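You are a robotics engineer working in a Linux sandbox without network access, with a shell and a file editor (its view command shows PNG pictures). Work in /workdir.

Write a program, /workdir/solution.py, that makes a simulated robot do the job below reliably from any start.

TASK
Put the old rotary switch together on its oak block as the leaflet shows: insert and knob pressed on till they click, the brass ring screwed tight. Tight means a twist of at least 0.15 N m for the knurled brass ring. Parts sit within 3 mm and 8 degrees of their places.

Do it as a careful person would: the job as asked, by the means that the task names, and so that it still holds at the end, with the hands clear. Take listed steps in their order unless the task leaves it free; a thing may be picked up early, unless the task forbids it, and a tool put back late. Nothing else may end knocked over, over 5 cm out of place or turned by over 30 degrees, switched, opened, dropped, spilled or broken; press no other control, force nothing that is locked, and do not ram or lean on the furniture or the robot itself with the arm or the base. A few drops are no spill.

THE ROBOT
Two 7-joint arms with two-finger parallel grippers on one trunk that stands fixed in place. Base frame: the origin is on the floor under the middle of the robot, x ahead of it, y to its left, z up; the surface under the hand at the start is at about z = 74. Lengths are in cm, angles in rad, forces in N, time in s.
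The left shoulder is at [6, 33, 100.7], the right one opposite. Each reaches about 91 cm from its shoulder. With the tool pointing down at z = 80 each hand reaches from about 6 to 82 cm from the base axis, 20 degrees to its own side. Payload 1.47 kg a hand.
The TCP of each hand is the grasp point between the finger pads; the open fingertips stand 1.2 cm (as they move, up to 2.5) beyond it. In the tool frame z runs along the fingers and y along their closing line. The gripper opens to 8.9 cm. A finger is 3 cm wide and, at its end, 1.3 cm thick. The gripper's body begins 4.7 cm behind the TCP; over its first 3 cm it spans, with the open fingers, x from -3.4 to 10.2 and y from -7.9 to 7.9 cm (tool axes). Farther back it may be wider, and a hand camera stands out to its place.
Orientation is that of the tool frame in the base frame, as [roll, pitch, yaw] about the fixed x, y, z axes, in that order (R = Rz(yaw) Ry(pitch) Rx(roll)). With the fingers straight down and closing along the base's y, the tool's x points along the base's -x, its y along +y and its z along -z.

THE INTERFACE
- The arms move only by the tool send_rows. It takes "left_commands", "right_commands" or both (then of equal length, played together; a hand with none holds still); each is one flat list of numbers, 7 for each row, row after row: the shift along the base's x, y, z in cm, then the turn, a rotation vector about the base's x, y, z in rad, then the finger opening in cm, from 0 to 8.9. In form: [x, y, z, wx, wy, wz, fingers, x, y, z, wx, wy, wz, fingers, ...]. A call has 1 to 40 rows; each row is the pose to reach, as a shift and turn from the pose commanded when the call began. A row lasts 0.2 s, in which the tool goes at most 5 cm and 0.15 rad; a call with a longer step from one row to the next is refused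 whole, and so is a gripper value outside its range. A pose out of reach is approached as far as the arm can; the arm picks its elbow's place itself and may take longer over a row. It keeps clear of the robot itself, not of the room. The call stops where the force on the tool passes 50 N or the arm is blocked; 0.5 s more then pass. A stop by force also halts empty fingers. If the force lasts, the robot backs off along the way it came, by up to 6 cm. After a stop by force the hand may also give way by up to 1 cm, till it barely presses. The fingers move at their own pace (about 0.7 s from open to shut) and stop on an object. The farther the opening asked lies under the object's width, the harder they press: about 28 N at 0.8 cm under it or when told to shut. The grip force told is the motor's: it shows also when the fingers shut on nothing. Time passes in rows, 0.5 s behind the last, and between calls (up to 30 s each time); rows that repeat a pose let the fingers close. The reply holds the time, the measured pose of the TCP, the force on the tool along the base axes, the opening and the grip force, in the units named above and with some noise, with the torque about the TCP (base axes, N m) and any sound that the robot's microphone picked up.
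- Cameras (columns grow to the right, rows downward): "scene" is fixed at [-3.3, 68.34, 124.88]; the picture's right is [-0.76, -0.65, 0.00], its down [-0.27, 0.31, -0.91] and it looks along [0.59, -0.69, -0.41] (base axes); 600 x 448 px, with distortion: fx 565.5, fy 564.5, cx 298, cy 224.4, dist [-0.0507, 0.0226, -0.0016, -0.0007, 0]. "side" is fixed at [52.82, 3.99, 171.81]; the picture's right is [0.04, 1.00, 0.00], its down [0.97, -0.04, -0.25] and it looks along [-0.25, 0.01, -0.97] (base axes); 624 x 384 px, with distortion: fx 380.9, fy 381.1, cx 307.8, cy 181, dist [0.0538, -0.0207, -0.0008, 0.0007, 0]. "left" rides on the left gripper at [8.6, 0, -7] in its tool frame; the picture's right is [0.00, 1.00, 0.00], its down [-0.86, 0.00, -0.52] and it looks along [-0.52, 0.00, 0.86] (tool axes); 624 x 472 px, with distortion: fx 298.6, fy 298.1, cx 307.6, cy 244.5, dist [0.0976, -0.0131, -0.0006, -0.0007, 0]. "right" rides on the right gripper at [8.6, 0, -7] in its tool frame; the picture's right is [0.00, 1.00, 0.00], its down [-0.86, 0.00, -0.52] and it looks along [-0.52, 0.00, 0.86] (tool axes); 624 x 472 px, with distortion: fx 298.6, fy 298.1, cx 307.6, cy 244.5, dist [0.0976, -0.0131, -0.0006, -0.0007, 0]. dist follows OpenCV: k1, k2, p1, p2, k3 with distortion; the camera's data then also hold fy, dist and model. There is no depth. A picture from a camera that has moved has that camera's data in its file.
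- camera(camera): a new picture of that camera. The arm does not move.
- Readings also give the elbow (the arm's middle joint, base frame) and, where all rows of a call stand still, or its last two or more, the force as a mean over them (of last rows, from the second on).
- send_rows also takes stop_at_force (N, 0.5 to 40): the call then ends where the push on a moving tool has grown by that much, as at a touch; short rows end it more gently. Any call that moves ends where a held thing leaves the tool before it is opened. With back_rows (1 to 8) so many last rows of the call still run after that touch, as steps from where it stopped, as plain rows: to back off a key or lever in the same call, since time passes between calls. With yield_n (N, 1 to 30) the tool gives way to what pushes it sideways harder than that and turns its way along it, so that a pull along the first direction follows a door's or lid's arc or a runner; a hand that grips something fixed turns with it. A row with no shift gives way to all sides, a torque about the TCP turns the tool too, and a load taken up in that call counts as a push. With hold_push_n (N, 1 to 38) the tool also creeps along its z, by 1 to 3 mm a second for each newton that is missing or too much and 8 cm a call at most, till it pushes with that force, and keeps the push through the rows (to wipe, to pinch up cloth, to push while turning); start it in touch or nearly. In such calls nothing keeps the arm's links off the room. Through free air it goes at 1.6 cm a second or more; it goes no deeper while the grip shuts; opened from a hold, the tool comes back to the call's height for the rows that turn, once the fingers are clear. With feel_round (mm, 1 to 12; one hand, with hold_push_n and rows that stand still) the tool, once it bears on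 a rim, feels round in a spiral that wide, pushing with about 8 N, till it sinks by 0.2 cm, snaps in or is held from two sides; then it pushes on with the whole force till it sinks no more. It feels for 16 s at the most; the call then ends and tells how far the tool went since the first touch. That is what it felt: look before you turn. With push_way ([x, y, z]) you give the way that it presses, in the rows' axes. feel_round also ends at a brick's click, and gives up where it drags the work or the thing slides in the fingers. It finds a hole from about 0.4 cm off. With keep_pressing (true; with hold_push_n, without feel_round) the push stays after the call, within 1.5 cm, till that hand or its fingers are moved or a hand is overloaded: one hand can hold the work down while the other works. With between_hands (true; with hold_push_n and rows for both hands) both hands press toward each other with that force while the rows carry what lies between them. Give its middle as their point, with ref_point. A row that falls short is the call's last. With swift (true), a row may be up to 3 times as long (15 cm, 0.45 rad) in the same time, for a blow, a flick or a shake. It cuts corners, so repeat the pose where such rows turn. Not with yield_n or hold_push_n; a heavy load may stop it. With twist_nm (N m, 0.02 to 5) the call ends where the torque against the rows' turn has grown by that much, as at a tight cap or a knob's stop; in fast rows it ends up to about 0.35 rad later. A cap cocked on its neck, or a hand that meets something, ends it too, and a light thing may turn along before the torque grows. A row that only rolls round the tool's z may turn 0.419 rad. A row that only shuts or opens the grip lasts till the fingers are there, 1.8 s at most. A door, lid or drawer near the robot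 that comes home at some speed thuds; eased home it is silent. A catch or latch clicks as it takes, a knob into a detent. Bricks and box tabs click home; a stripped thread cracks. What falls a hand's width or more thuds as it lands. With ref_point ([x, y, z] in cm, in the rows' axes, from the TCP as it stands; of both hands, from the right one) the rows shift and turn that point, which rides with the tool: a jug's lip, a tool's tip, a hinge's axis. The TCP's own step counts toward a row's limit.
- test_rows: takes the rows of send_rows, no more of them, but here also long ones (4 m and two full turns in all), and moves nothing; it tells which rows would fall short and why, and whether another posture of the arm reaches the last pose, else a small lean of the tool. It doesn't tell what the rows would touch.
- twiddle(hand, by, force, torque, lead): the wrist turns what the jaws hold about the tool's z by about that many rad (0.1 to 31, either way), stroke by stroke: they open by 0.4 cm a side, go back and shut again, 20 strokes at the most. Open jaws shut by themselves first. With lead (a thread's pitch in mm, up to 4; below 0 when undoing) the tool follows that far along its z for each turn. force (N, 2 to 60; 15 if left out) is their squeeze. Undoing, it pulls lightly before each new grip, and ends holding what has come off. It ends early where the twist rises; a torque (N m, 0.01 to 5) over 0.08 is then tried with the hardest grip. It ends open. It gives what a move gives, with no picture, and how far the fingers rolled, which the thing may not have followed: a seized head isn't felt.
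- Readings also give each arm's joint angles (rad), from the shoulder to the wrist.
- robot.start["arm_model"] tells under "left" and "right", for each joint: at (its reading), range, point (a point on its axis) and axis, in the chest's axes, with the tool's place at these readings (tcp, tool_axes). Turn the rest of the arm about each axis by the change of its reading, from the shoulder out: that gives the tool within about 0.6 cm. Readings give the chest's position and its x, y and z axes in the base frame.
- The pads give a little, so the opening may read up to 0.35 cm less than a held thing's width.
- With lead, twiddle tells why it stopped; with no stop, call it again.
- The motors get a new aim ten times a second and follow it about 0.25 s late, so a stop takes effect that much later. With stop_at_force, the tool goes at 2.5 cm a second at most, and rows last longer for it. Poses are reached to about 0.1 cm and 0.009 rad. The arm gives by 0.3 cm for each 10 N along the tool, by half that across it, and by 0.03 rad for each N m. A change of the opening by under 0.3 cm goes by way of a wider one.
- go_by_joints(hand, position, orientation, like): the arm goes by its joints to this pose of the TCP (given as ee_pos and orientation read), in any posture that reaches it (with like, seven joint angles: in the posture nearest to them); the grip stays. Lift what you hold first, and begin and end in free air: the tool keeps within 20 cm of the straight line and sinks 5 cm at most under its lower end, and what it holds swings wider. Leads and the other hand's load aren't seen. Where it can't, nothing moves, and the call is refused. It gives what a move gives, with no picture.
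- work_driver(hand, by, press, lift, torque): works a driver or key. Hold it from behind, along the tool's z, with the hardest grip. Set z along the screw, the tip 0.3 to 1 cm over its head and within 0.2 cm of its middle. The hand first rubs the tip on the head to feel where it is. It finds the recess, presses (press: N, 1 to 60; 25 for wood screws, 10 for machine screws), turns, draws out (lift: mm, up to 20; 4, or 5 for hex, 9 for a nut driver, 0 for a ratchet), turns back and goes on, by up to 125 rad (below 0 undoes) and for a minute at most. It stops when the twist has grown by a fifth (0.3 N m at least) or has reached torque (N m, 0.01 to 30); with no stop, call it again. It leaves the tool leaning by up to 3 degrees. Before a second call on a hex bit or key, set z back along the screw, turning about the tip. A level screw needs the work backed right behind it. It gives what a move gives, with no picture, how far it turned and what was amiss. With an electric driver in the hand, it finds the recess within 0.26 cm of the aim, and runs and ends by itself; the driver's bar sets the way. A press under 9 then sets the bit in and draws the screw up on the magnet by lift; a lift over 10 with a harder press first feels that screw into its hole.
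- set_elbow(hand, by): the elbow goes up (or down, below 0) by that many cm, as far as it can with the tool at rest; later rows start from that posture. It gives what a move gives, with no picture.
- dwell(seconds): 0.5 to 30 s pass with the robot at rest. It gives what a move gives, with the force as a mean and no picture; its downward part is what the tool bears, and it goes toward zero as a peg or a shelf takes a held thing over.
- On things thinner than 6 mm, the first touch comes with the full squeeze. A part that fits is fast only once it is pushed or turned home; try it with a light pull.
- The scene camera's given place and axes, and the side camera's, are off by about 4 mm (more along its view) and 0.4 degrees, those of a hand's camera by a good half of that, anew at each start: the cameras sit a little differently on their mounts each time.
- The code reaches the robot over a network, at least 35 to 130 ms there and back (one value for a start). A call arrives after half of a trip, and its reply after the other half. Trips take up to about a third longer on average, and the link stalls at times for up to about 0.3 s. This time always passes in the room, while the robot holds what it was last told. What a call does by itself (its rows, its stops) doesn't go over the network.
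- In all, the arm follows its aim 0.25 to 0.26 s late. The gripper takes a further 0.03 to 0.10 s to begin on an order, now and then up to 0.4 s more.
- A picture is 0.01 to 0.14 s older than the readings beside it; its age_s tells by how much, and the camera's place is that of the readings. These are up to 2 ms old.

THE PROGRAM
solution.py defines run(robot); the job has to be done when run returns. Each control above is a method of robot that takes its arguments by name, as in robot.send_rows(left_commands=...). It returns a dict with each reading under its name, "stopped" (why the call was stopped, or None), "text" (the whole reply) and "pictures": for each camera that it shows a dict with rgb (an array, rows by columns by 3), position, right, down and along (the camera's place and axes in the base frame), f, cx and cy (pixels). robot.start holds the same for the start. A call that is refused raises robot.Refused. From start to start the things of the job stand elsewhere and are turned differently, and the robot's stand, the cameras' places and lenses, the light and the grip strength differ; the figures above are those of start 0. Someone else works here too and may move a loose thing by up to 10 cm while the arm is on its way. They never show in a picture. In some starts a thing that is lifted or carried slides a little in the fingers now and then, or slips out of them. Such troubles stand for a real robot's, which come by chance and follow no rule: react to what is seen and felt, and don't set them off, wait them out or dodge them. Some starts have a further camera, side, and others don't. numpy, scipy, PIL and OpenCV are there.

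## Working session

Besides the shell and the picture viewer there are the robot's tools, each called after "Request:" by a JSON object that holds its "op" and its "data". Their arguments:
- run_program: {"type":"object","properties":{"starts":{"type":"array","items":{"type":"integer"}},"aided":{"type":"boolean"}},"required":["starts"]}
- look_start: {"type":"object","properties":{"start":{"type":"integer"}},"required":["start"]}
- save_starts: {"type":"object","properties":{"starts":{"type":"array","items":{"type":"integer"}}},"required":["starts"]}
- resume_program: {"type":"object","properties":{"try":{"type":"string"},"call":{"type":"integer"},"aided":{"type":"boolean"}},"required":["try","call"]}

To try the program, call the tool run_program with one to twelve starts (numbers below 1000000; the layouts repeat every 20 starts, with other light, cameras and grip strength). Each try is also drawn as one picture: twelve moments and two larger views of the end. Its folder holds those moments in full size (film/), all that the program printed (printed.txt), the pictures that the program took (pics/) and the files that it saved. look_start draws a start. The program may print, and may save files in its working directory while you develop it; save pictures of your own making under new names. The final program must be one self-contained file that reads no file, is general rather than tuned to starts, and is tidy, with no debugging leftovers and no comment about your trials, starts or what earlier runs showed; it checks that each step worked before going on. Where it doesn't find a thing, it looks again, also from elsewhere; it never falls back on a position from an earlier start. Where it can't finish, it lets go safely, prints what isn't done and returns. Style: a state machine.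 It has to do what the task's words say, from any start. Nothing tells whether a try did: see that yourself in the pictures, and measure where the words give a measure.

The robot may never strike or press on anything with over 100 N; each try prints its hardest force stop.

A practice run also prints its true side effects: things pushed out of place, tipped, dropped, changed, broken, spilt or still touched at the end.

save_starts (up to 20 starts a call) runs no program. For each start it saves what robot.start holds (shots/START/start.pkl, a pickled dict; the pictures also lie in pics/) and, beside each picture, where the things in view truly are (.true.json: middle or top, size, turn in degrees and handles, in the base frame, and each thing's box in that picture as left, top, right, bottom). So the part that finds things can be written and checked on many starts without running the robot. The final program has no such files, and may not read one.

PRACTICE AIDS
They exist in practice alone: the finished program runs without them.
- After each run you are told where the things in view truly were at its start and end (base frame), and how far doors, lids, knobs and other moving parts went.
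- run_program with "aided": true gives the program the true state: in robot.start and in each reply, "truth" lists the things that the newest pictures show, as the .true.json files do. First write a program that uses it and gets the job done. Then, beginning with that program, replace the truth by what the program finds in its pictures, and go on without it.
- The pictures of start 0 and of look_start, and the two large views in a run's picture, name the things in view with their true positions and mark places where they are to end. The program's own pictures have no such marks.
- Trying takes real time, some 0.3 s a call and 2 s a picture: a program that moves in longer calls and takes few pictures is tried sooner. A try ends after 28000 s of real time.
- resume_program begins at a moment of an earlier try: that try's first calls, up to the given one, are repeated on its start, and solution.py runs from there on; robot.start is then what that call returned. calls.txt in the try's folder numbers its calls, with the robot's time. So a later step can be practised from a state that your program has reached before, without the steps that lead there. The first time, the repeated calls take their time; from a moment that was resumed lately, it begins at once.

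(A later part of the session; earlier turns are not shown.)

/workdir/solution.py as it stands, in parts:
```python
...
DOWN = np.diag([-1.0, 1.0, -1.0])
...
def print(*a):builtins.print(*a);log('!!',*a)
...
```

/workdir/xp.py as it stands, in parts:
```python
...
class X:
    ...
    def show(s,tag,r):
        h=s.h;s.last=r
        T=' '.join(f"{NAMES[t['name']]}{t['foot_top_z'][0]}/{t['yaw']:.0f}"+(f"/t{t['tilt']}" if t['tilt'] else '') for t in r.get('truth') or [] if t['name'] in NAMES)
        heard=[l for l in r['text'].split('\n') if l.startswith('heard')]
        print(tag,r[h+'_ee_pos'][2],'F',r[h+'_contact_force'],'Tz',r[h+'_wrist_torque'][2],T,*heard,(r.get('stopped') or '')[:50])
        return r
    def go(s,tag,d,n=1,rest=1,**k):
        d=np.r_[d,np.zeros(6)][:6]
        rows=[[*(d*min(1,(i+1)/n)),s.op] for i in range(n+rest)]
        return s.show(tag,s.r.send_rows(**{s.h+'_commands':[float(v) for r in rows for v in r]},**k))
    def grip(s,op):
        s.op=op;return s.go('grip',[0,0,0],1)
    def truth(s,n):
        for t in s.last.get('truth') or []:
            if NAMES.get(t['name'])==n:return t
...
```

```bash
cd /workdir && cat t14.py; awk '/== TIGHTEN/{f=1} /== STRAIGHTEN/{exit} f{print}' runs/049_start400/log.txt | grep -E 'roll<|press<|==|grip<' | sed -E 's/ E\[[^]]*\]//; s/, /,/g; s/ j-?[0-9.]+//; s/ insert=\S+//; s/=\[[0-9.-]+,[0-9.-]+,/=[/g; s/\[[0-9.-]+,[0-9.-]+,([0-9.]+)\] y/z\1 y/' | cut -c1-150
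```

```text
import re,glob,sys
for f in sorted(sum([glob.glob(f'runs/{p}*/log.txt') for p in sys.argv[1:]],[])):
    out=[];st=None
    for l in open(f):
        if l.startswith('=='):
            st=l.split()[1]
            if st in('PROVE','TIGHTEN'):out.append([st[0]])
        m=re.search(r'\] \w (\w+)<(\w+)\S* \[\S+ \S+ (\S+)\] y(\S+) F\[.*?, (\S+)\] Tz(\S+) o(\S+) g(\d+).*block=.*?\]/(\S+?)/.*ring=.*?\]/(\S+?)/',l)
        if m and st in('PROVE','TIGHTEN') and (m[1] in('roll','press') and m[2] in('prove','tighten') or m[1]=='grip' and m[2]=='grip_ring' and int(m[8])>5):out[-1].append(m.groups())
    if out:print(f[5:-8])
    for o in out[:9]:
        if len(o)<3:continue
        w=lambda a:(a+180)%360-180
        rel=lambda g:int(g[9])-int(g[8])
        s=f"  {o[0]} g{o[1][7]} o{o[1][6]} ph{(int(o[1][3])-int(o[1][9]))%30} ring{w(rel(o[-1])-rel(o[1]))} blk{w(int(o[-1][8])-int(o[1][8]))} hand{w(int(o[-1][3])-int(o[1][3]))} "
        print(s+(' '.join(f"{float(g[2])-81:.2f}/{g[5]}"[1:] for g in o[1:]) if o[0]=='P' else ' '.join(str(round(float(g[5])*100)) for g in o[3:])))
== TIGHTEN screw clicks 1 turns 5.75
  [311] r roll<grip_ring z81.43 y-4 F[-0.6,-0.1,0.7] Tz-0.04 o3.84 g0 block=[74.0]/-93/0 ring=[78.7]/-166/0 
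  [314] r grip<grip_ring z81.62 y-4 F[0.2,-1.2,-0.1] Tz-0.04 o2.52 g28 block=[74.0]/-93/0 ring=[78.7]/-166/0 
  [316] r press<tighten z81.22 y-4 F[-5.0,-7.9,21.5] Tz0.01 o2.52 g28 block=[74.0]/-93/0 ring=[78.7]/-169/0 
  [317] r roll<tighten z81.21 y-9 F[-3.8,-6.5,20.8] Tz0.05 o2.52 g28 block=[74.0]/-93/0 ring=[78.7]/-174/0 
  [318] r roll<tighten z81.21 y-15 F[-3.4,-6.6,21.2] Tz0.04 o2.52 g28 block=[74.0]/-93/0 ring=[78.7]/180/0 
  [320] r roll<tighten z81.2 y-21 F[-2.4,-6.9,23.8] Tz0.08 o2.52 g28 block=[74.0]/-93/0 ring=[78.7]/174/0 
  [321] r roll<tighten z81.2 y-27 F[-3.1,-7.9,22.9] Tz0.04 o2.52 g28 block=[74.0]/-93/0 ring=[78.7]/168/0 
  [322] r roll<tighten z81.19 y-32 F[-3.5,-6.7,22.5] Tz0.07 o2.52 g28 block=[74.0]/-93/0 ring=[78.7]/162/0 
  [324] r roll<tighten z81.19 y-38 F[-2.1,-4.9,21.2] Tz0.06 o2.52 g28 block=[74.0]/-94/0 ring=[78.7]/157/0 
  [325] r roll<tighten z81.19 y-44 F[-3.3,-4.3,21.9] Tz0.08 o2.52 g28 block=[74.0]/-94/0 ring=[78.7]/151/0 
  [326] r roll<tighten z81.19 y-50 F[-2.7,-5.2,21.8] Tz0.06 o2.52 g28 block=[74.0]/-94/0 ring=[78.7]/145/0 
  [328] r roll<tighten z81.19 y-55 F[-3.4,-5.1,22.1] Tz0.08 o2.52 g28 block=[74.0]/-94/0 ring=[78.7]/140/0 
  [329] r roll<tighten z81.19 y-61 F[-3.3,-4.6,21.1] Tz0.11 o2.52 g28 block=[74.0]/-94/0 ring=[78.7]/134/0 
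  [330] r roll<tighten z81.19 y-67 F[-1.6,-5.0,23.1] Tz0.08 o2.52 g28 block=[74.0]/-94/0 ring=[78.7]/128/0 
  [332] r roll<tighten z81.19 y-72 F[-1.7,-4.1,20.3] Tz0.09 o2.52 g28 block=[74.0]/-94/0 ring=[78.7]/123/0 
  [333] r roll<tighten z81.19 y-78 F[-1.4,-4.3,22.0] Tz0.12 o2.52 g28 block=[74.0]/-94/0 ring=[78.7]/117/0 
  [334] r roll<tighten z81.19 y-84 F[-2.3,-5.4,22.3] Tz0.09 o2.52 g28 block=[74.0]/-94/0 ring=[78.7]/111/0 
  [336] r roll<tighten z81.19 y-90 F[-1.3,-4.9,21.9] Tz0.11 o2.52 g28 block=[74.0]/-94/0 ring=[78.7]/105/0 
  [337] r roll<tighten z81.19 y-95 F[-1.8,-4.3,22.7] Tz0.2 o2.52 g28 block=[74.0]/-94/0 ring=[78.7]/100/0 
  [338] r roll<tighten z81.19 y-101 F[-2.4,-5.3,22.8] Tz0.17 o2.52 g28 block=[74.0]/-94/0 ring=[78.7]/94/0 
  [340] r roll<tighten z81.2 y-106 F[-2.9,-2.8,21.2] Tz0.19 o2.52 g28 block=[74.0]/-94/0 ring=[78.7]/89/0 
  [341] r roll<tighten z81.21 y-112 F[-2.1,-3.2,22.1] Tz0.17 o2.52 g28 block=[74.0]/-94/0 ring=[78.7]/83/0 
  [343] r roll<tighten z81.21 y-118 F[-3.0,-3.7,23.6] Tz0.21 o2.52 g28 block=[74.0]/-95/0 ring=[78.7]/78/0 
  [344] r roll<tighten z81.2 y-124 F[-3.0,-4.5,23.3] Tz0.17 o2.52 g28 block=[74.0]/-95/0 ring=[78.7]/72/0 
  [345] r roll<tighten z81.21 y-130 F[-2.7,-3.8,23.1] Tz0.19 o2.52 g28 block=[74.0]/-95/0 ring=[78.7]/66/0 
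  [347] r roll<tighten z81.21 y-135 F[-3.7,-3.7,22.4] Tz0.22 o2.52 g28 block=[74.0]/-95/0 ring=[78.7]/61/0 
  [348] r press<release_ring z81.19 y-136 F[0.6,1.5,3.5] Tz0.05 o2.52 g28 block=[74.0]/-95/0 ring=[78.7]/60/0 
  [350] r grip<release_ring z81.0 y-136 F[-0.6,-0.5,0.0] Tz0.0 o3.83 g0 block=[74.0]/-95/0 ring=[78.7]/60/0 
== PROVE screw clicks 1 turns 6.25
  [358] r grip<grip_ring z81.62 y-131 F[-1.0,0.2,0.4] Tz0.02 o2.53 g28 block=[74.0]/-95/0 ring=[78.7]/60/0 
  [360] r press<prove z81.61 y-131 F[-2.0,-2.4,8.1] Tz-0.07 o2.53 g28 block=[74.0]/-95/0 ring=[78.7]/61/0 
  [361] r roll<prove z81.57 y-133 F[-1.6,-3.5,9.0] Tz0.05 o2.53 g28 block=[74.0]/-95/0 ring=[78.7]/61/0 
  [362] r roll<prove z81.51 y-136 F[-1.7,-2.7,9.5] Tz0.11 o2.53 g28 block=[74.0]/-95/0 ring=[78.7]/61/0 
  [363] r roll<prove z81.47 y-138 F[0.1,-1.3,8.6] Tz0.2 o2.53 g27 block=[74.0]/-95/0 ring=[78.7]/60/0 
  [364] r roll<prove z81.45 y-140 F[-1.4,-1.5,11.2] Tz0.21 o2.58 g28 block=[74.0]/-96/0 ring=[78.7]/59/0 
  [366] r press<release_ring z81.46 y-140 F[0.6,2.1,2.5] Tz0.02 o2.58 g28 block=[74.0]/-97/0 ring=[78.7]/59/0 
  [367] r grip<release_ring z81.41 y-140 F[0.0,0.3,0.0] Tz-0.03 o3.84 g0 block=[74.0]/-97/0 ring=[78.7]/58/0 
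```

```bash
cd /workdir && cat xp.py; cat xq.py | head -60; head -c 1800 exp8.py; grep -nE ' (36[0-9]|37[0-2])\.[0-9] s' runs/049_start400/calls.txt
```

```text
import numpy as np
NAMES={'oak switch block':'B','porcelain switch insert':'I','round switch cover':'C','knurled brass ring':'R','cream wing knob':'K'}
class X:
    def __init__(s,robot,hand,op):
        s.r,s.h,s.op=robot,hand,op;s.show('start',robot.start)
    def show(s,tag,r):
        h=s.h;s.last=r
        T=' '.join(f"{NAMES[t['name']]}{t['foot_top_z'][0]}/{t['yaw']:.0f}"+(f"/t{t['tilt']}" if t['tilt'] else '') for t in r.get('truth') or [] if t['name'] in NAMES)
        heard=[l for l in r['text'].split('\n') if l.startswith('heard')]
        print(tag,r[h+'_ee_pos'][2],'F',r[h+'_contact_force'],'Tz',r[h+'_wrist_torque'][2],T,*heard,(r.get('stopped') or '')[:50])
        return r
    def go(s,tag,d,n=1,rest=1,**k):
        d=np.r_[d,np.zeros(6)][:6]
        rows=[[*(d*min(1,(i+1)/n)),s.op] for i in range(n+rest)]
        return s.show(tag,s.r.send_rows(**{s.h+'_commands':[float(v) for r in rows for v in r]},**k))
    def grip(s,op):
        s.op=op;return s.go('grip',[0,0,0],1)
    def truth(s,n):
        for t in s.last.get('truth') or []:
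            if NAMES.get(t['name'])==n:return t
    def centre(s):
        for _ in range(3):
            d=np.array(s.truth('I')['centre'][:2])-s.truth('K')['centre'][:2]
            print('off',d.round(2),s.truth('I')['centre'],s.truth('K')['centre'])
            if np.abs(d).max()<0.05:break
            s.go('ctr',[*d,0],1,2)
    def down(s,lim,step=0.1):
        for i in range(25):
            r=s.go('dn',[0,0,-step])
            if r[s.h+'_contact_force'][2]>lim:break
from scipy.spatial.transform import Rotation as Rot
def brace(x,robot):
    b=x.truth('B');a=np.radians(b['yaw']);u=np.array([np.cos(a),np.sin(a),0]);v=np.array([-u[1],u[0],0]);U=np.array([0,0,1.])
    o=np.r_[b['centre'][:2],74]-4.3*u
    z=-np.cos(.45)*U+np.sin(.45)*v;R=np.c_[u,np.cross(z,u),z]
    tip=o+10.3*u-5.0*v+1.1*U;p=tip-2.43*z
    y=X(robot,'right',0);y.grip(0)
    e=Rot.from_matrix(R).as_euler('xyz').tolist()
    y.show('gj',robot.go_by_joints(hand='right',position=(p-14*v+14*U).tolist(),orientation=e))
    y.go('in',np.r_[12*v-8*U],5);y.go('in',np.r_[-6*U],10,stop_at_force=4);y.go('in',np.r_[2*v],10,stop_at_force=4)
    y.go('touch',np.r_[1.5*v],25,stop_at_force=2)
    return y
def reading(x,tag,a):
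    r=x.r.send_rows(left_commands=[float(v) for k in (1,1,1,1,1,1) for v in (0,0,0,0,0,a*k,x.op)],hold_push_n=2)
    x.last=r;R=x.truth('R')['yaw'];I=x.truth('I')['yaw'];B=x.truth('B')['yaw']
    print(tag,'z',r['left_ee_pos'][2],'F',r['left_contact_force'],'Tz',r['left_wrist_torque'][2],'RF',r['right_contact_force'],'B',B,'I',I,'R-I',(R-I+180)%360-180,'C-I',(x.truth('C')['yaw']-I+180)%360-180,*[l for l in r['text'].split('\n') if l.startswith('heard')])
    return r['left_wrist_torque'][2]
def reading(x,tag,a,P=2,n=1,rest=3):
    r=x.r.send_rows(left_commands=[float(v) for k in range(1,n+rest+1) for v in (0,0,0,0,0,a*min(1,k/n),x.op)],hold_push_n=P)
    x.last=r;R=x.truth('R')['yaw'];I=x.truth('I')['yaw'];B=x.truth('B')['yaw']
    print(tag,'z',r['left_ee_pos'][2],'y',round(np.degrees(r['left_orientation'][2])),'Fz',r['left_contact_force'][2],'Tz',r['left_wrist_torque'][2],'o',r['left_opening'],'B',B,'R-I',(R-I+180)%360-180,*[l for l in r['text'].split('\n') if l.startswith('heard')])
    return r['left_wrist_torque'][2]
def regrip(x,a,z=81.7):
    reading(x,'ease',0,1);x.grip(3.9);x.go('back',[0,0,z-x.last['left_ee_pos'][2],0,0,a],7);x.grip(0)

def run(robot):
    L=Hand(robot,'left');H=Hand(robot,'right')
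    def go(H,g,a=None):
        j=H.read('joint angles');t=H.reading['time']
        j[[0,2,4,6]]=-H.side*H.bearing(g.p),0,0,H.side*(H.wrist(g) if a is None else a)
        try:r=robot.go_by_joints(hand=H.name,position=g.p.tolist(),orientation=Rotation.from_matrix(g.R).as_euler('xyz').tolist(),like=j.tolist())
        except robot.Refused as e:print('refused',g,e);return
        H.reading=r;H.aim=g
        print(H.name[0],np.round(g.p),f"dt{r['time']-t:.1f}",np.round(H.pose.p-g.p,2),np.round(H.read('joint angles'),2),np.round(H.read('elbow')),[l for l in r['text'].split('\n') if not l.startswith(('left_','right_','chest','time'))])
    go(L,pointing_down([32,36,104],L.bearing([32,36])+np.pi));H.reading=L.reading
    go(H,H.pose)
    for p,a,lean in(([30,-15,90],2.9,0),([30,-15,90],-2.9,0),([45,-15,86],1,0),([35,8,86],2.5,0),([35,8,86],2.5,.35),([26,-25,86],-1,-.3),([55,15,86],-1,0),([60,15,86],-1,0),([32,-34,104],0,0)):
        go(H,pointing_down(p,H.bearing(p)+np.pi+a,lean))
228:228 361.0 s send_rows
229:229 362.1 s send_rows
230:230 363.3 s send_rows
231:231 364.4 s send_rows
232:232 366.0 s send_rows
233:233 367.1 s send_rows
234:234 368.5 s send_rows
235:235 368.5 s camera
236:236 370.4 s send_rows
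237:237 372.1 s go_by_joints
```

```bash
cd /workdir && cat xp.py > solution.py && cat >> solution.py <<'EOF'

def run(robot):
    h=min(('left','right'),key=lambda h:robot.start[h+'_ee_pos'][2])
    x=X(robot,h,3.85)
    def rd(tag,a,P):
        r=robot.send_rows(**{h+'_commands':[float(v) for k in range(4) for v in (0,0,0,0,0,a,x.op)]},hold_push_n=P)
        x.last=r;R,B=x.truth('R')['yaw'],x.truth('B')['yaw']
        print(tag,'z',r[h+'_ee_pos'][2],'y',round(np.degrees(r[h+'_orientation'][2])),'Fz',r[h+'_contact_force'][2],'Tz',r[h+'_wrist_torque'][2],'B',B,'R-B',(R-B+180)%360-180,*[l for l in r['text'].split('\n') if l.startswith('heard')])
    def regrip(yaw_off):
        x.grip(3.85)
        R=x.truth('R');p=np.array(x.last[h+'_ee_pos'])
        d=(np.radians(R['yaw']+yaw_off)-x.last[h+'_orientation'][2]+np.pi/12)%(np.pi/6)-np.pi/12
        x.go('dn',[R['centre'][0]-p[0],R['centre'][1]-p[1],81.62-p[2],0,0,d],10,2);x.grip(0)
    for sign in (-1,1):
        regrip(15)
        rd('press',0,12)
        for k in range(8):rd('turn',sign*0.035,12)
        rd('ease',0,1)
EOF
for s in 404 409; do t=$(awk '/== STRAIGHTEN/{print last; exit} /\] [lr] /{last=$1}' runs/049_start$s/log.txt | tr -d '[]'); echo $s $t; grep -E " ($((t-1))|$t|$((t+1)))\.[0-9] s" runs/049_start$s/calls.txt; done
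```

```text
404 377
233 376.8 s send_rows
234 376.9 s camera
409 333
204 333.1 s send_rows
205 333.2 s camera
```

Request:
{"op": "resume_program", "data": {"try": "049_start400", "call": 235, "aided": true}}

```text
start 400: the program ran to its end; ended at 403 s after 26 calls; force stops 0; side effects: switch cover is still touched; switch ring is still touched; picture: runs/050_start400/film.png
truly, at the start (base frame, cm): oak switch block middle [35.3, 6.5, 75.5], turned -89.0 degrees; round switch cover middle [47.0, -7.0, 75.3], turned -103.0 degrees; porcelain switch insert middle [27.0, 9.2, 76.4], turned 18.0 degrees; knurled brass ring middle [42.3, 6.8, 74.4], turned -22.0 degrees; cream wing knob middle [46.7, -18.6, 75.2], turned 126.0 degrees; switch leaflet middle [70.2, 11.7, 87.3], turned -81.0 degrees
truly, at the end (base frame, cm): oak switch block middle [35.5, 6.3, 75.5], turned -98.0 degrees; round switch cover middle [36.1, 10.5, 77.4], turned 176.0 degrees; porcelain switch insert middle [36.1, 10.5, 78.5], turned -99.0 degrees; knurled brass ring middle [36.1, 10.5, 79.2], turned 59.0 degrees; cream wing knob middle [46.7, -18.6, 75.2], turned 126.0 degrees; switch leaflet middle [70.2, 11.7, 87.3], turned -81.0 degrees; two-hole fuse cover middle [35.0, 56.0, 75.8], turned -8.0 degrees; porcelain fuse cap middle [49.0, 59.0, 75.6], turned 90.0 degrees
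start 86.15 F [0.6, 0.0, 1.0] Tz 0.01 B74.0/-98 C76.0/177 I76.0/-99 R78.7/59 K74.0/126 
grip 86.13 F [-0.3, -0.3, 0.1] Tz 0.01 B74.0/-98 C76.0/177 I76.0/-99 R78.7/59 K74.0/126 
dn 81.6 F [-0.8, -0.4, -0.2] Tz 0.03 B74.0/-98 C76.0/177 I76.0/-99 R78.7/59 K74.0/126 
grip 81.63 F [0.2, 0.1, 0.0] Tz 0.03 B74.0/-98 C76.0/177 I76.0/-99 R78.7/58 K74.0/126 
press z 81.57 y 44 Fz 11.7 Tz 0.01 B -98.0 R-B 156.0
turn z 81.52 y 42 Fz 12.7 Tz 0.08 B -98.0 R-B 156.0
turn z 81.46 y 40 Fz 11.1 Tz 0.15 B -98.0 R-B 156.0
turn z 81.41 y 38 Fz 11.3 Tz 0.21 B -98.0 R-B 156.0
turn z 81.3 y 36 Fz 12.0 Tz 0.09 B -98.0 R-B 156.0
turn z 81.23 y 34 Fz 12.5 Tz 0.09 B -98.0 R-B 155.0
turn z 81.22 y 32 Fz 10.5 Tz 0.16 B -98.0 R-B 155.0
turn z 81.22 y 30 Fz 11.8 Tz 0.14 B -98.0 R-B 153.0
turn z 81.22 y 28 Fz 12.3 Tz 0.16 B -99.0 R-B 153.0
ease z 81.22 y 28 Fz 2.6 Tz 0.01 B -99.0 R-B 152.0
grip 81.1 F [0.1, -0.3, -0.4] Tz -0.04 B74.0/-99 C76.0/175 I76.0/-101 R78.7/53 K74.0/126 
dn 81.64 F [0.5, 1.6, -0.3] Tz -0.03 B74.0/-99 C76.0/175 I76.0/-101 R78.7/53 K74.0/126 
grip 81.65 F [0.1, 0.6, -0.8] Tz 0.0 B74.0/-99 C76.0/175 I76.0/-101 R78.7/53 K74.0/126 
press z 81.61 y 38 Fz 10.5 Tz 0.01 B -99.0 R-B 152.0
turn z 81.51 y 40 Fz 10.9 Tz -0.07 B -99.0 R-B 152.0
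turn z 81.46 y 42 Fz 13.0 Tz -0.16 B -99.0 R-B 152.0
turn z 81.43 y 44 Fz 12.2 Tz -0.16 B -98.0 R-B 152.0
turn z 81.34 y 45 Fz 11.7 Tz -0.13 B -98.0 R-B 152.0
turn z 81.27 y 47 Fz 10.9 Tz -0.12 B -98.0 R-B 152.0
turn z 81.22 y 50 Fz 10.9 Tz -0.07 B -98.0 R-B 153.0
turn z 81.22 y 51 Fz 11.7 Tz -0.1 B -98.0 R-B 155.0
turn z 81.22 y 54 Fz 11.9 Tz -0.11 B -98.0 R-B 157.0
ease z 81.24 y 54 Fz 2.7 Tz 0.01 B -98.0 R-B 157.0
```

```bash
cd /workdir && cat > xb.py <<'EOF'

from scipy.spatial.transform import Rotation as Rot
U=np.array([0,0,1.]);DOWN=np.diag([-1.,1,-1])
def wr(a,p=2*np.pi):return (a+p/2)%p-p/2
def eul(yaw,lean):return Rot.from_matrix(Rot.from_rotvec(U*yaw).as_matrix()@Rot.from_rotvec([0,lean,0]).as_matrix()@DOWN).as_euler('xyz').tolist()
class Rig:
    def __init__(s,robot):
        s.r=robot;s.h=h=min(('left','right'),key=lambda h:robot.start[h+'_ee_pos'][2]);s.o='left' if h=='right' else 'right'
        s.x=x=X(robot,h,3.85);x.grip(3.85)
        b=x.truth('B');s.a=a=np.radians(b['yaw']);u=np.array([np.cos(a),np.sin(a),0]);s.c=o=np.r_[b['centre'][:2],74]-4.3*u
        d=wr(a+0.2-x.last[h+'_orientation'][2]);x.go('roll',[0,0,0,0,0,d],int(abs(d)/0.3)+1)
        lean=0.87;z=-np.cos(lean)*U-np.sin(lean)*u;p=o+10.4*u+0.9*U-1.8*z
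        y=s.y=X(robot,s.o,8.5);y.grip(8.5);sd=1 if s.o=='left' else -1
        for q,l in((p-16*z+4*U,0.3),(p-10*z,lean)):
            y.show('gj',robot.go_by_joints(hand=s.o,position=q.tolist(),orientation=eul(a,l),like=[-sd*np.arctan2(q[1]-33*sd,q[0]-6),0.4,0,1.8,0,0.95,0]))
        y.go('in',10*z,20,2,stop_at_force=4);y.grip(0)
    def rd(s,tag,a,P=0,dz=0):
        h,x=s.h,s.x
        r=s.r.send_rows(**{h+'_commands':[float(v) for k in range(4) for v in (0,0,dz,0,0,a,x.op)]},**(dict(hold_push_n=P) if P else {}))
        x.last=r;R,B,I,C=(x.truth(n)['yaw'] for n in 'RBIC');w=lambda a:round((a+180)%360-180)
        print(tag,'z',r[h+'_ee_pos'][2],'y',round(np.degrees(r[h+'_orientation'][2])),'Fz',r[h+'_contact_force'][2],'Tz',r[h+'_wrist_torque'][2],'o',r[h+'_opening'],'B',B,'I-B',w(I-B),'R-I',w(R-I),'C-I',w(C-I),*[l for l in r['text'].split('\n') if l.startswith('heard')])
        return r[h+'_wrist_torque'][2]
    def regrip(s,off=17,z=81.45,near=0.2):
        x,h=s.x,s.h;x.quiet=True;x.grip(3.85);R=x.truth('R');p=np.array(x.last[h+'_ee_pos'])
        goal=s.a+near;goal+=wr(np.radians(R['yaw']+off)-goal,np.pi/6)
        x.go('dn',[R['centre'][0]-p[0],R['centre'][1]-p[1],z-p[2],0,0,wr(goal-x.last[h+'_orientation'][2])],10,2);x.grip(0)
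EOF
sed -i 's/^        print(tag,r\[h+._ee_pos.\]\[2\]/        if not getattr(s,"quiet",0):print(tag,r[h+"_ee_pos"][2]/' xp.py
cat xp.py xb.py > solution.py && cat >> solution.py <<'EOF'
def run(robot):
    g=Rig(robot)
    g.regrip()
    for k in range(16):g.rd('turn',-0.035)
    g.regrip(near=-0.2)
    for k in range(12):g.rd('undo',0.035)
EOF
python -m py_compile solution.py
```

```text
(no output)
```

Request:
{"op": "resume_program", "data": {"try": "049_start409", "call": 205, "aided": true}}

```text
start 409: the program ran to its end; ended at 396 s after 41 calls; force stops 0; side effects: switch block is still touched; switch ring is still touched; picture: runs/051_start409/film.png
truly, at the start (base frame, cm): oak switch block middle [53.3, 4.1, 75.5], turned -139.0 degrees; round switch cover middle [39.1, -5.8, 75.3], turned -75.0 degrees; porcelain switch insert middle [37.2, 3.8, 76.4], turned 124.0 degrees; knurled brass ring middle [31.4, -11.6, 74.4], turned -177.0 degrees; cream wing knob middle [30.7, -0.3, 75.2], turned 97.0 degrees; switch leaflet middle [74.5, -8.2, 87.3], turned -95.0 degrees
truly, at the end (base frame, cm): oak switch block middle [53.2, 4.0, 75.6], turned -146.0 degrees; round switch cover middle [56.7, 6.4, 77.4], turned -140.0 degrees; porcelain switch insert middle [56.7, 6.4, 78.5], turned 33.0 degrees; knurled brass ring middle [56.7, 6.4, 79.2], turned 29.0 degrees; cream wing knob middle [30.7, -0.3, 75.2], turned 97.0 degrees; switch leaflet middle [74.5, -8.2, 87.3], turned -95.0 degrees
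/29 K74.0/97 
gj 90.31 F [0.1, -0.4, -0.2] Tz 0.03 B74.0/-146 C76.0/-141 I76.0/33 R78.7/29 K74.0/97 
gj 82.49 F [-0.1, 1.2, 0.1] Tz -0.02 B74.0/-146 C76.0/-141 I76.0/33 R78.7/29 K74.0/97 
in 76.05 F [-0.6, -0.3, 1.6] Tz 0.0 B74.0/-146 C76.0/-141 I76.0/33 R78.7/29 K74.0/97 
grip 76.52 F [-2.8, -0.5, 11.9] Tz -0.16 B74.0/-146 C76.1/-141 I76.0/32 R78.7/28 K74.0/97 
turn z 81.43 y -137 Fz 0.1 Tz 0.16 o 2.5 B -146.0 I-B 178 R-I -4 C-I -173
turn z 81.43 y -139 Fz -0.1 Tz 0.19 o 2.5 B -146.0 I-B 178 R-I -4 C-I -173
turn z 81.47 y -141 Fz 0.3 Tz 0.24 o 2.59 B -146.0 I-B 178 R-I -4 C-I -173
turn z 81.48 y -143 Fz -0.8 Tz 0.31 o 2.59 B -146.0 I-B 178 R-I -5 C-I -173 heard: pop
turn z 81.48 y -145 Fz 0.3 Tz 0.26 o 2.59 B -146.0 I-B 178 R-I -5 C-I -173
turn z 81.48 y -147 Fz 0.4 Tz 0.25 o 2.59 B -146.0 I-B 178 R-I -5 C-I -173
turn z 81.48 y -149 Fz -0.1 Tz 0.26 o 2.59 B -146.0 I-B 178 R-I -6 C-I -173
turn z 81.47 y -151 Fz 0.4 Tz 0.21 o 2.59 B -146.0 I-B 178 R-I -6 C-I -173
turn z 81.47 y -153 Fz 0.9 Tz 0.21 o 2.59 B -146.0 I-B 178 R-I -6 C-I -173
turn z 81.48 y -155 Fz -0.8 Tz 0.17 o 2.59 B -146.0 I-B 178 R-I -6 C-I -173
turn z 81.48 y -157 Fz -0.3 Tz 0.16 o 2.59 B -146.0 I-B 178 R-I -6 C-I -173
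turn z 81.47 y -159 Fz -0.5 Tz 0.13 o 2.59 B -146.0 I-B 178 R-I -6 C-I -173
turn z 81.48 y -161 Fz 0.7 Tz 0.09 o 2.55 B -146.0 I-B 178 R-I -6 C-I -173
turn z 81.48 y -163 Fz 0.4 Tz 0.1 o 2.55 B -146.0 I-B 178 R-I -6 C-I -173
turn z 81.45 y -165 Fz 0.0 Tz 0.06 o 2.55 B -146.0 I-B 178 R-I -6 C-I -173
turn z 81.47 y -167 Fz -1.0 Tz 0.05 o 2.51 B -146.0 I-B 178 R-I -6 C-I -173
undo z 81.41 y -165 Fz 0.6 Tz -0.24 o 2.52 B -146.0 I-B 179 R-I -6 C-I -173
undo z 81.41 y -163 Fz 0.0 Tz -0.29 o 2.56 B -146.0 I-B 179 R-I -6 C-I -173
undo z 81.43 y -161 Fz 0.5 Tz -0.24 o 2.56 B -146.0 I-B 179 R-I -5 C-I -173
undo z 81.45 y -159 Fz -0.4 Tz -0.15 o 2.56 B -146.0 I-B 179 R-I -5 C-I -173
undo z 81.46 y -157 Fz -0.7 Tz -0.17 o 2.59 B -146.0 I-B 179 R-I -5 C-I -173
undo z 81.49 y -155 Fz -0.9 Tz -0.16 o 2.59 B -146.0 I-B 179 R-I -5 C-I -173
undo z 81.47 y -153 Fz -0.5 Tz -0.22 o 2.59 B -146.0 I-B 179 R-I -4 C-I -173
undo z 81.48 y -151 Fz -0.2 Tz -0.16 o 2.59 B -146.0 I-B 179 R-I -4 C-I -173
undo z 81.46 y -149 Fz -0.8 Tz -0.14 o 2.59 B -146.0 I-B 179 R-I -4 C-I -173
undo z 81.49 y -147 Fz -0.6 Tz -0.12 o 2.59 B -146.0 I-B 179 R-I -4 C-I -173
undo z 81.45 y -145 Fz 0.3 Tz -0.08 o 2.56 B -146.0 I-B 179 R-I -4 C-I -173
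undo z 81.44 y -143 Fz -0.2 Tz -0.08 o 2.56 B -146.0 I-B 179 R-I -4 C-I -173
```

```bash
cd /workdir && cat xp.py xb.py > solution.py && cat >> solution.py <<'EOF'
def run(robot):
    g=Rig(robot)
    g.regrip()
    for k in range(5):g.rd('free',-0.035)
    g.regrip(z=81.2)
    g.rd('press',0,12)
    for k in range(8):g.rd('push',-0.035,12)
    g.rd('ease',0,1)
    g.regrip()
    for k in range(5):g.rd('free',-0.035)
EOF
sed -i 's/s.x=x=X(robot,h,3.85);x.grip/X.quiet=True;s.x=x=X(robot,h,3.85);x.grip/' solution.py xb.py
for s in 401 402 403 404 405 406 407 408 410 411; do t=$(awk '/== STRAIGHTEN/{print last; exit} /\] [lr] /{last=$1" "$2}' runs/049_start$s/log.txt | tr -d '[]'); h=${t#* }; t=${t% *}; echo $s $h $(grep -E " ($((t-1))|$t|$((t+1)))\.[0-9] s camera" runs/049_start$s/calls.txt); done
```

```text
401 r 259 416.5 s camera
402 l 334 532.5 s camera
403 l 226 359.4 s camera
404 r 234 376.9 s camera
405 r 227 383.1 s camera
406 r 210 336.6 s camera
407 r 216 346.9 s camera
408 r 356 595.9 s camera
410 r 265 460.2 s camera
411 r 233 373.9 s camera
```

Request:
{"op": "resume_program", "data": {"try": "049_start409", "call": 205, "aided": true}}

```text
start 409: the program ran to its end; ended at 389 s after 36 calls; force stops 0; side effects: switch block is still touched; switch ring is still touched; picture: runs/052_start409/film.png
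truly, at the start (base frame, cm): oak switch block middle [53.3, 4.1, 75.5], turned -139.0 degrees; round switch cover middle [39.1, -5.8, 75.3], turned -75.0 degrees; porcelain switch insert middle [37.2, 3.8, 76.4], turned 124.0 degrees; knurled brass ring middle [31.4, -11.6, 74.4], turned -177.0 degrees; cream wing knob middle [30.7, -0.3, 75.2], turned 97.0 degrees; switch leaflet middle [74.5, -8.2, 87.3], turned -95.0 degrees
truly, at the end (base frame, cm): oak switch block middle [53.3, 4.0, 75.5], turned -146.0 degrees; round switch cover middle [56.8, 6.3, 77.4], turned -142.0 degrees; porcelain switch insert middle [56.9, 6.3, 78.5], turned 32.0 degrees; knurled brass ring middle [56.9, 6.3, 79.2], turned 14.0 degrees; cream wing knob middle [30.7, -0.3, 75.2], turned 97.0 degrees; switch leaflet middle [74.5, -8.2, 87.3], turned -95.0 degrees
free z 81.43 y -136 Fz 0.2 Tz 0.15 o 2.53 B -146.0 I-B 179 R-I -4 C-I -174
free z 81.43 y -138 Fz -0.1 Tz 0.21 o 2.53 B -146.0 I-B 178 R-I -4 C-I -173
free z 81.42 y -140 Fz -0.6 Tz 0.2 o 2.53 B -146.0 I-B 178 R-I -4 C-I -173
free z 81.44 y -142 Fz 0.1 Tz 0.3 o 2.55 B -146.0 I-B 178 R-I -4 C-I -173
free z 81.43 y -144 Fz 0.8 Tz 0.23 o 2.55 B -146.0 I-B 178 R-I -4 C-I -173
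press z 81.24 y -135 Fz 11.5 Tz -0.02 o 2.52 B -146.0 I-B 178 R-I -4 C-I -173
push z 81.23 y -137 Fz 11.5 Tz 0.14 o 2.52 B -146.0 I-B 178 R-I -5 C-I -173
push z 81.23 y -139 Fz 11.4 Tz 0.13 o 2.52 B -146.0 I-B 178 R-I -6 C-I -173
push z 81.23 y -141 Fz 11.9 Tz 0.15 o 2.52 B -146.0 I-B 178 R-I -8 C-I -173
push z 81.23 y -143 Fz 12.3 Tz 0.16 o 2.52 B -146.0 I-B 178 R-I -10 C-I -173
push z 81.21 y -145 Fz 10.6 Tz 0.16 o 2.52 B -146.0 I-B 178 R-I -12 C-I -173
push z 81.2 y -147 Fz 10.7 Tz 0.14 o 2.52 B -147.0 I-B 179 R-I -13 C-I -174
push z 81.2 y -149 Fz 11.8 Tz 0.17 o 2.52 B -147.0 I-B 179 R-I -15 C-I -174
push z 81.2 y -151 Fz 11.2 Tz 0.22 o 2.52 B -147.0 I-B 179 R-I -17 C-I -174
ease z 81.21 y -151 Fz -0.1 Tz 0.17 o 2.52 B -146.0 I-B 178 R-I -17 C-I -174
free z 81.43 y -150 Fz 0.7 Tz 0.14 o 2.52 B -146.0 I-B 178 R-I -17 C-I -173
free z 81.43 y -152 Fz -0.3 Tz 0.18 o 2.52 B -146.0 I-B 178 R-I -17 C-I -173
free z 81.43 y -153 Fz -0.6 Tz 0.25 o 2.52 B -146.0 I-B 178 R-I -18 C-I -173
free z 81.43 y -156 Fz -0.4 Tz 0.28 o 2.55 B -146.0 I-B 178 R-I -18 C-I -174
free z 81.43 y -158 Fz 0.0 Tz 0.26 o 2.55 B -146.0 I-B 178 R-I -18 C-I -174
```

```bash
cd /workdir && cat xp.py xb.py > solution.py && cat >> solution.py <<'EOF'
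def run(robot):
    g=Rig(robot)
    g.regrip()
    for k in range(6):g.rd('free',-0.035)
    g.regrip(off=13)
    for k in range(5):g.rd('undo',0.035)
EOF
```

```text
(no output)
```

Request:
{"op": "resume_program", "data": {"try": "049_start406", "call": 210, "aided": true}}

```text
start 406: the program ran to its end; ended at 380 s after 24 calls; force stops 0; side effects: switch block is still touched; switch ring is still touched; picture: runs/053_start406/film.png
truly, at the start (base frame, cm): oak switch block middle [40.6, -6.4, 75.5], turned 101.0 degrees; round switch cover middle [44.7, -26.3, 75.3], turned -176.0 degrees; porcelain switch insert middle [52.1, 5.0, 76.4], turned 90.0 degrees; knurled brass ring middle [51.7, -17.2, 74.4], turned 51.0 degrees; cream wing knob middle [53.0, -24.1, 75.2], turned -178.0 degrees; switch leaflet middle [69.2, -21.2, 87.3], turned -83.0 degrees
truly, at the end (base frame, cm): oak switch block middle [42.0, -6.9, 75.5], turned 89.0 degrees; round switch cover middle [42.0, -11.2, 77.4], turned 113.0 degrees; porcelain switch insert middle [42.0, -11.2, 78.5], turned 90.0 degrees; knurled brass ring middle [42.0, -11.2, 79.2], turned 16.0 degrees; cream wing knob middle [53.0, -24.1, 75.2], turned -178.0 degrees; switch leaflet middle [69.2, -21.2, 87.3], turned -83.0 degrees
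free z 81.45 y 89 Fz 0.3 Tz 0.14 o 2.53 B 89.0 I-B 0 R-I -75 C-I 24
free z 81.45 y 87 Fz 1.3 Tz 0.2 o 2.53 B 89.0 I-B 0 R-I -76 C-I 24
free z 81.45 y 85 Fz 0.5 Tz 0.27 o 2.53 B 89.0 I-B 0 R-I -76 C-I 24
free z 81.45 y 84 Fz 1.0 Tz 0.23 o 2.57 B 89.0 I-B 0 R-I -76 C-I 24
free z 81.45 y 81 Fz 1.4 Tz 0.21 o 2.57 B 89.0 I-B 0 R-I -76 C-I 24
free z 81.45 y 79 Fz 1.2 Tz 0.22 o 2.57 B 89.0 I-B 0 R-I -76 C-I 24
undo z 81.37 y 117 Fz 0.1 Tz -0.14 o 2.52 B 89.0 I-B 0 R-I -76 C-I 24
undo z 81.37 y 119 Fz 0.3 Tz -0.19 o 2.52 B 89.0 I-B 1 R-I -77 C-I 23
undo z 81.37 y 121 Fz -0.4 Tz -0.2 o 2.52 B 89.0 I-B 1 R-I -77 C-I 23
undo z 81.38 y 123 Fz 0.1 Tz -0.3 o 2.57 B 89.0 I-B 1 R-I -76 C-I 23
undo z 81.38 y 126 Fz -0.1 Tz -0.24 o 2.57 B 89.0 I-B 1 R-I -74 C-I 23
```

Request:
{"op": "resume_program", "data": {"try": "049_start407", "call": 216, "aided": true}}

```text
start 407: the program ran to its end; ended at 390 s after 24 calls; force stops 0; side effects: switch block is still touched; switch ring is still touched; picture: runs/054_start407/film.png
truly, at the start (base frame, cm): oak switch block middle [47.7, -9.1, 75.5], turned 65.0 degrees; round switch cover middle [46.6, -24.7, 75.3], turned -19.0 degrees; porcelain switch insert middle [41.4, 6.0, 76.4], turned -90.0 degrees; knurled brass ring middle [52.1, 4.0, 74.4], turned 2.0 degrees; cream wing knob middle [31.3, -1.5, 75.2], turned -6.0 degrees; switch leaflet middle [73.2, 5.9, 87.3], turned -94.0 degrees; two-hole fuse cover middle [40.0, 46.0, 75.8], turned -8.0 degrees; porcelain fuse cap middle [54.0, 49.0, 75.6], turned 90.0 degrees
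truly, at the end (base frame, cm): oak switch block middle [48.5, -9.7, 75.5], turned 53.0 degrees; round switch cover middle [45.9, -13.1, 77.4], turned -119.0 degrees; porcelain switch insert middle [45.9, -13.1, 78.5], turned -129.0 degrees; knurled brass ring middle [45.9, -13.1, 79.2], turned -168.0 degrees; cream wing knob middle [31.3, -1.5, 75.2], turned -6.0 degrees; switch leaflet middle [73.2, 5.9, 87.3], turned -94.0 degrees
free z 81.48 y 55 Fz -0.2 Tz 0.13 o 2.53 B 53.0 I-B 178 R-I -41 C-I 10
free z 81.48 y 53 Fz 0.2 Tz 0.17 o 2.53 B 53.0 I-B 178 R-I -42 C-I 10
free z 81.5 y 52 Fz -0.8 Tz 0.22 o 2.53 B 53.0 I-B 178 R-I -42 C-I 10
free z 81.48 y 50 Fz 0.0 Tz 0.24 o 2.53 B 53.0 I-B 178 R-I -43 C-I 10
free z 81.5 y 47 Fz 0.5 Tz 0.18 o 2.57 B 52.0 I-B 179 R-I -44 C-I 9
free z 81.51 y 46 Fz 0.2 Tz 0.23 o 2.57 B 53.0 I-B 178 R-I -45 C-I 10
undo z 81.49 y 52 Fz 0.8 Tz -0.15 o 2.51 B 53.0 I-B 178 R-I -44 C-I 10
undo z 81.5 y 53 Fz -0.3 Tz -0.21 o 2.51 B 53.0 I-B 178 R-I -44 C-I 10
undo z 81.5 y 56 Fz 0.6 Tz -0.2 o 2.51 B 53.0 I-B 178 R-I -43 C-I 10
undo z 81.5 y 58 Fz 0.1 Tz -0.23 o 2.51 B 53.0 I-B 178 R-I -42 C-I 10
undo z 81.5 y 60 Fz -0.3 Tz -0.21 o 2.51 B 53.0 I-B 178 R-I -39 C-I 10
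```

```bash
cd /workdir && tail -12 runs/049_start407/calls.txt | tr '\n' ';'; grep -E 'press_on|rise|let_go|swing' runs/049_start407/log.txt | tail -9 | cut -c1-70; cat xp.py xb.py > solution.py && cat >> solution.py <<'EOF'
def run(robot):
    g=Rig(robot)
    for rep in range(3):
        g.regrip(z=81.25)
        g.rd('press',0,22)
        for k in range(3):g.rd('push',-0.1,22)
        g.rd('ease',0,1)
        g.regrip(off=19,z=81.4)
        print('free',[g.x.go('',[0,0,0,0,0,-0.035],1,3)[g.h+'_wrist_torque'][2] for k in range(7)],g.x.truth('R')['yaw']-g.x.truth('I')['yaw'])
EOF
```

```text
272 431.7 s send_rows;273 434.1 s go_by_joints;274 434.2 s camera;275 436.9 s go_by_joints;276 442.8 s send_rows;277 444.4 s send_rows;278 446.2 s send_rows;279 447.6 s send_rows;280 448.8 s send_rows;281 450.5 s go_by_joints;282 451.8 s go_by_joints;283 453.0 s go_by_joints;  LOOK v057 sight<press_on
  [437] r swing<travel [46.13, -12.99, 87.04] y-119 F[-0.2, -0.2, 0.3]
  [443] r move<press_on [46.2, -12.93, 81.06] y-119 F[0.2, 0.6, 1.1] T
  [444] r move<press_on [46.2, -12.92, 81.02] y-119 F[-0.8, -0.9, 5.5]
  [446] r move<press_on [46.1, -13.11, 81.87] y-119 F[-0.5, -0.9, 0.2]
  [448] r move<rise [46.08, -12.89, 86.96] y-119 F[-0.3, -0.1, 0.4] Tz
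  [450] r swing<travel [39.43, -21.66, 92.97] y-138 F[-0.3, 0.1, -0.9]
  [452] r swing<travel [32.7, -30.29, 99.01] y-163 F[0.2, 1.0, -0.5] T
  [453] r swing<travel [25.98, -39.01, 105.04] y163 F[0.4, 0.8, -0.1] 
```

Request:
{"op": "resume_program", "data": {"try": "049_start407", "call": 216, "aided": true}}

```text
start 407: the program ran to its end; ended at 445 s after 61 calls; force stops 0; side effects: switch block is still touched; switch ring is still touched; picture: runs/055_start407/film.png
truly, at the start (base frame, cm): oak switch block middle [47.7, -9.1, 75.5], turned 65.0 degrees; round switch cover middle [46.6, -24.7, 75.3], turned -19.0 degrees; porcelain switch insert middle [41.4, 6.0, 76.4], turned -90.0 degrees; knurled brass ring middle [52.1, 4.0, 74.4], turned 2.0 degrees; cream wing knob middle [31.3, -1.5, 75.2], turned -6.0 degrees; switch leaflet middle [73.2, 5.9, 87.3], turned -94.0 degrees; two-hole fuse cover middle [40.0, 46.0, 75.8], turned -8.0 degrees; porcelain fuse cap middle [54.0, 49.0, 75.6], turned 90.0 degrees
truly, at the end (base frame, cm): oak switch block middle [48.5, -9.8, 75.5], turned 53.0 degrees; round switch cover middle [45.9, -13.2, 77.4], turned -120.0 degrees; porcelain switch insert middle [45.9, -13.2, 78.5], turned -129.0 degrees; knurled brass ring middle [45.9, -13.2, 79.2], turned 146.0 degrees; cream wing knob middle [31.3, -1.5, 75.2], turned -6.0 degrees; switch leaflet middle [73.2, 5.9, 87.3], turned -94.0 degrees
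press z 81.23 y 57 Fz 23.0 Tz 0.0 o 2.53 B 53.0 I-B 178 R-I -41 C-I 10
push z 81.22 y 52 Fz 20.9 Tz 0.16 o 2.53 B 53.0 I-B 178 R-I -46 C-I 10
push z 81.22 y 46 Fz 22.6 Tz 0.14 o 2.53 B 53.0 I-B 178 R-I -51 C-I 10
push z 81.22 y 40 Fz 21.8 Tz 0.15 o 2.53 B 53.0 I-B 178 R-I -56 C-I 10
ease z 81.23 y 40 Fz 0.9 Tz 0.05 o 2.53 B 53.0 I-B 178 R-I -56 C-I 10
free [0.08, 0.18, 0.2, 0.24, 0.32, 0.24, 0.24] 302.0
press z 81.21 y 71 Fz 24.0 Tz 0.04 o 2.51 B 53.0 I-B 178 R-I -57 C-I 10
push z 81.21 y 66 Fz 23.3 Tz 0.15 o 2.51 B 53.0 I-B 178 R-I -61 C-I 10
push z 81.2 y 60 Fz 23.3 Tz 0.22 o 2.51 B 53.0 I-B 178 R-I -66 C-I 10
push z 81.2 y 54 Fz 20.9 Tz 0.22 o 2.51 B 53.0 I-B 178 R-I -71 C-I 10
ease z 81.2 y 54 Fz -1.1 Tz 0.14 o 2.51 B 53.0 I-B 178 R-I -72 C-I 10
free [0.08, 0.16, 0.25, 0.33, 0.22, 0.24, 0.17] 288.0
press z 81.21 y 56 Fz 22.9 Tz -0.03 o 2.53 B 53.0 I-B 178 R-I -72 C-I 10
push z 81.21 y 51 Fz 22.3 Tz 0.19 o 2.53 B 53.0 I-B 178 R-I -75 C-I 10
push z 81.21 y 45 Fz 22.5 Tz 0.23 o 2.53 B 53.0 I-B 178 R-I -80 C-I 10
push z 81.2 y 40 Fz 22.3 Tz 0.29 o 2.53 B 53.0 I-B 178 R-I -85 C-I 10
ease z 81.21 y 39 Fz 0.4 Tz 0.11 o 2.53 B 53.0 I-B 178 R-I -85 C-I 9
free [0.1, 0.18, 0.21, 0.27, 0.31, 0.29, 0.25] 275.0
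```

```bash
cd /workdir && cat xp.py xb.py > solution.py && cat >> solution.py <<'EOF'
def run(robot):
    g=Rig(robot)
    g.regrip(z=81.25)
    g.rd('press',0,22)
    for k in range(4):g.rd('back',0.1,22)
    g.rd('ease',0,1)
    for P in (0,10,0,10):
        g.regrip(off=19,z=81.6)
        if P:g.rd('press',0,P)
        for k in range(5):g.rd(f'P{P}',-0.035,P)
        if P:g.rd('ease',0,1)
EOF
```

```text
(no output)
```

Request:
{"op": "resume_program", "data": {"try": "049_start407", "call": 216, "aided": true}}

```text
start 407: the program ran to its end; ended at 431 s after 52 calls; force stops 0; side effects: switch block is still touched; switch ring is still touched; picture: runs/056_start407/film.png
truly, at the start (base frame, cm): oak switch block middle [47.7, -9.1, 75.5], turned 65.0 degrees; round switch cover middle [46.6, -24.7, 75.3], turned -19.0 degrees; porcelain switch insert middle [41.4, 6.0, 76.4], turned -90.0 degrees; knurled brass ring middle [52.1, 4.0, 74.4], turned 2.0 degrees; cream wing knob middle [31.3, -1.5, 75.2], turned -6.0 degrees; switch leaflet middle [73.2, 5.9, 87.3], turned -94.0 degrees; two-hole fuse cover middle [40.0, 46.0, 75.8], turned -8.0 degrees; porcelain fuse cap middle [54.0, 49.0, 75.6], turned 90.0 degrees
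truly, at the end (base frame, cm): oak switch block middle [48.5, -9.7, 75.5], turned 53.0 degrees; round switch cover middle [45.8, -13.1, 77.4], turned -119.0 degrees; porcelain switch insert middle [45.9, -13.1, 78.5], turned -129.0 degrees; knurled brass ring middle [45.9, -13.1, 79.2], turned -167.0 degrees; cream wing knob middle [31.3, -1.5, 75.2], turned -6.0 degrees; switch leaflet middle [73.2, 5.9, 87.3], turned -94.0 degrees
press z 81.24 y 57 Fz 23.5 Tz -0.02 o 2.51 B 53.0 I-B 178 R-I -41 C-I 10
back z 81.24 y 63 Fz 23.3 Tz -0.09 o 2.51 B 53.0 I-B 178 R-I -35 C-I 10
back z 81.24 y 68 Fz 21.3 Tz -0.05 o 2.51 B 53.0 I-B 178 R-I -30 C-I 10
back z 81.22 y 74 Fz 20.1 Tz -0.08 o 2.51 B 53.0 I-B 178 R-I -24 C-I 10
back z 81.22 y 80 Fz 22.8 Tz -0.09 o 2.51 B 53.0 I-B 178 R-I -18 C-I 10
ease z 81.22 y 80 Fz 3.4 Tz -0.08 o 2.51 B 53.0 I-B 178 R-I -18 C-I 10
P0 z 81.64 y 50 Fz 0.6 Tz 0.03 o 2.51 B 53.0 I-B 178 R-I -19 C-I 10
P0 z 81.64 y 48 Fz -0.2 Tz 0.03 o 2.51 B 53.0 I-B 178 R-I -21 C-I 10
P0 z 81.64 y 46 Fz 0.9 Tz 0.04 o 2.51 B 53.0 I-B 178 R-I -22 C-I 10
P0 z 81.64 y 44 Fz -0.4 Tz 0.08 o 2.51 B 53.0 I-B 178 R-I -24 C-I 10
P0 z 81.64 y 42 Fz 0.6 Tz 0.1 o 2.51 B 53.0 I-B 178 R-I -26 C-I 10
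press z 81.62 y 74 Fz 10.3 Tz -0.06 o 2.53 B 53.0 I-B 178 R-I -25 C-I 10 heard: snap
P10 z 81.61 y 72 Fz 11.0 Tz 0.05 o 2.53 B 53.0 I-B 178 R-I -25 C-I 10
P10 z 81.58 y 70 Fz 9.7 Tz 0.06 o 2.53 B 53.0 I-B 178 R-I -26 C-I 10
P10 z 81.57 y 68 Fz 9.5 Tz 0.06 o 2.53 B 53.0 I-B 178 R-I -28 C-I 10
P10 z 81.59 y 66 Fz 11.7 Tz 0.11 o 2.53 B 53.0 I-B 178 R-I -29 C-I 10
P10 z 81.58 y 64 Fz 10.7 Tz 0.11 o 2.53 B 53.0 I-B 178 R-I -31 C-I 10
ease z 81.58 y 64 Fz 2.6 Tz 0.06 o 2.53 B 53.0 I-B 178 R-I -31 C-I 10
P0 z 81.64 y 67 Fz 0.0 Tz 0.07 o 2.52 B 53.0 I-B 178 R-I -31 C-I 10
P0 z 81.64 y 65 Fz 0.5 Tz 0.06 o 2.52 B 53.0 I-B 178 R-I -32 C-I 10
P0 z 81.64 y 63 Fz 0.0 Tz 0.15 o 2.52 B 53.0 I-B 178 R-I -33 C-I 10
P0 z 81.64 y 61 Fz -0.3 Tz 0.15 o 2.52 B 53.0 I-B 178 R-I -34 C-I 10
P0 z 81.64 y 59 Fz 0.8 Tz 0.17 o 2.52 B 53.0 I-B 178 R-I -36 C-I 10
press z 81.61 y 64 Fz 11.2 Tz -0.02 o 2.54 B 53.0 I-B 178 R-I -36 C-I 10
P10 z 81.58 y 62 Fz 9.9 Tz 0.11 o 2.51 B 53.0 I-B 178 R-I -36 C-I 10
P10 z 81.56 y 60 Fz 10.6 Tz 0.12 o 2.51 B 53.0 I-B 178 R-I -36 C-I 10
P10 z 81.55 y 59 Fz 9.9 Tz 0.15 o 2.51 B 53.0 I-B 178 R-I -36 C-I 10
P10 z 81.53 y 56 Fz 8.9 Tz 0.21 o 2.51 B 53.0 I-B 178 R-I -37 C-I 10
P10 z 81.51 y 55 Fz 10.3 Tz 0.21 o 2.56 B 53.0 I-B 178 R-I -38 C-I 10
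ease z 81.51 y 54 Fz 2.4 Tz 0.13 o 2.56 B 53.0 I-B 178 R-I -38 C-I 10
```

```bash
cd /workdir && cat xp.py xb.py > solution.py && cat >> solution.py <<'EOF'
def run(robot):
    g=Rig(robot)
    for rep in range(3):
        g.regrip(z=81.25,near=0.6)
        g.rd('press',0,22)
        for k in range(4):g.rd('push',-0.12,22);g.rd('push',-0.12,22)
        g.rd('ease',0,1)
    g.x.grip(3.85);g.x.go('up',[0,0,4],3);g.y.grip(8.5);g.y.go('up',[0,0,8],4)
EOF
```

```text
(no output)
```

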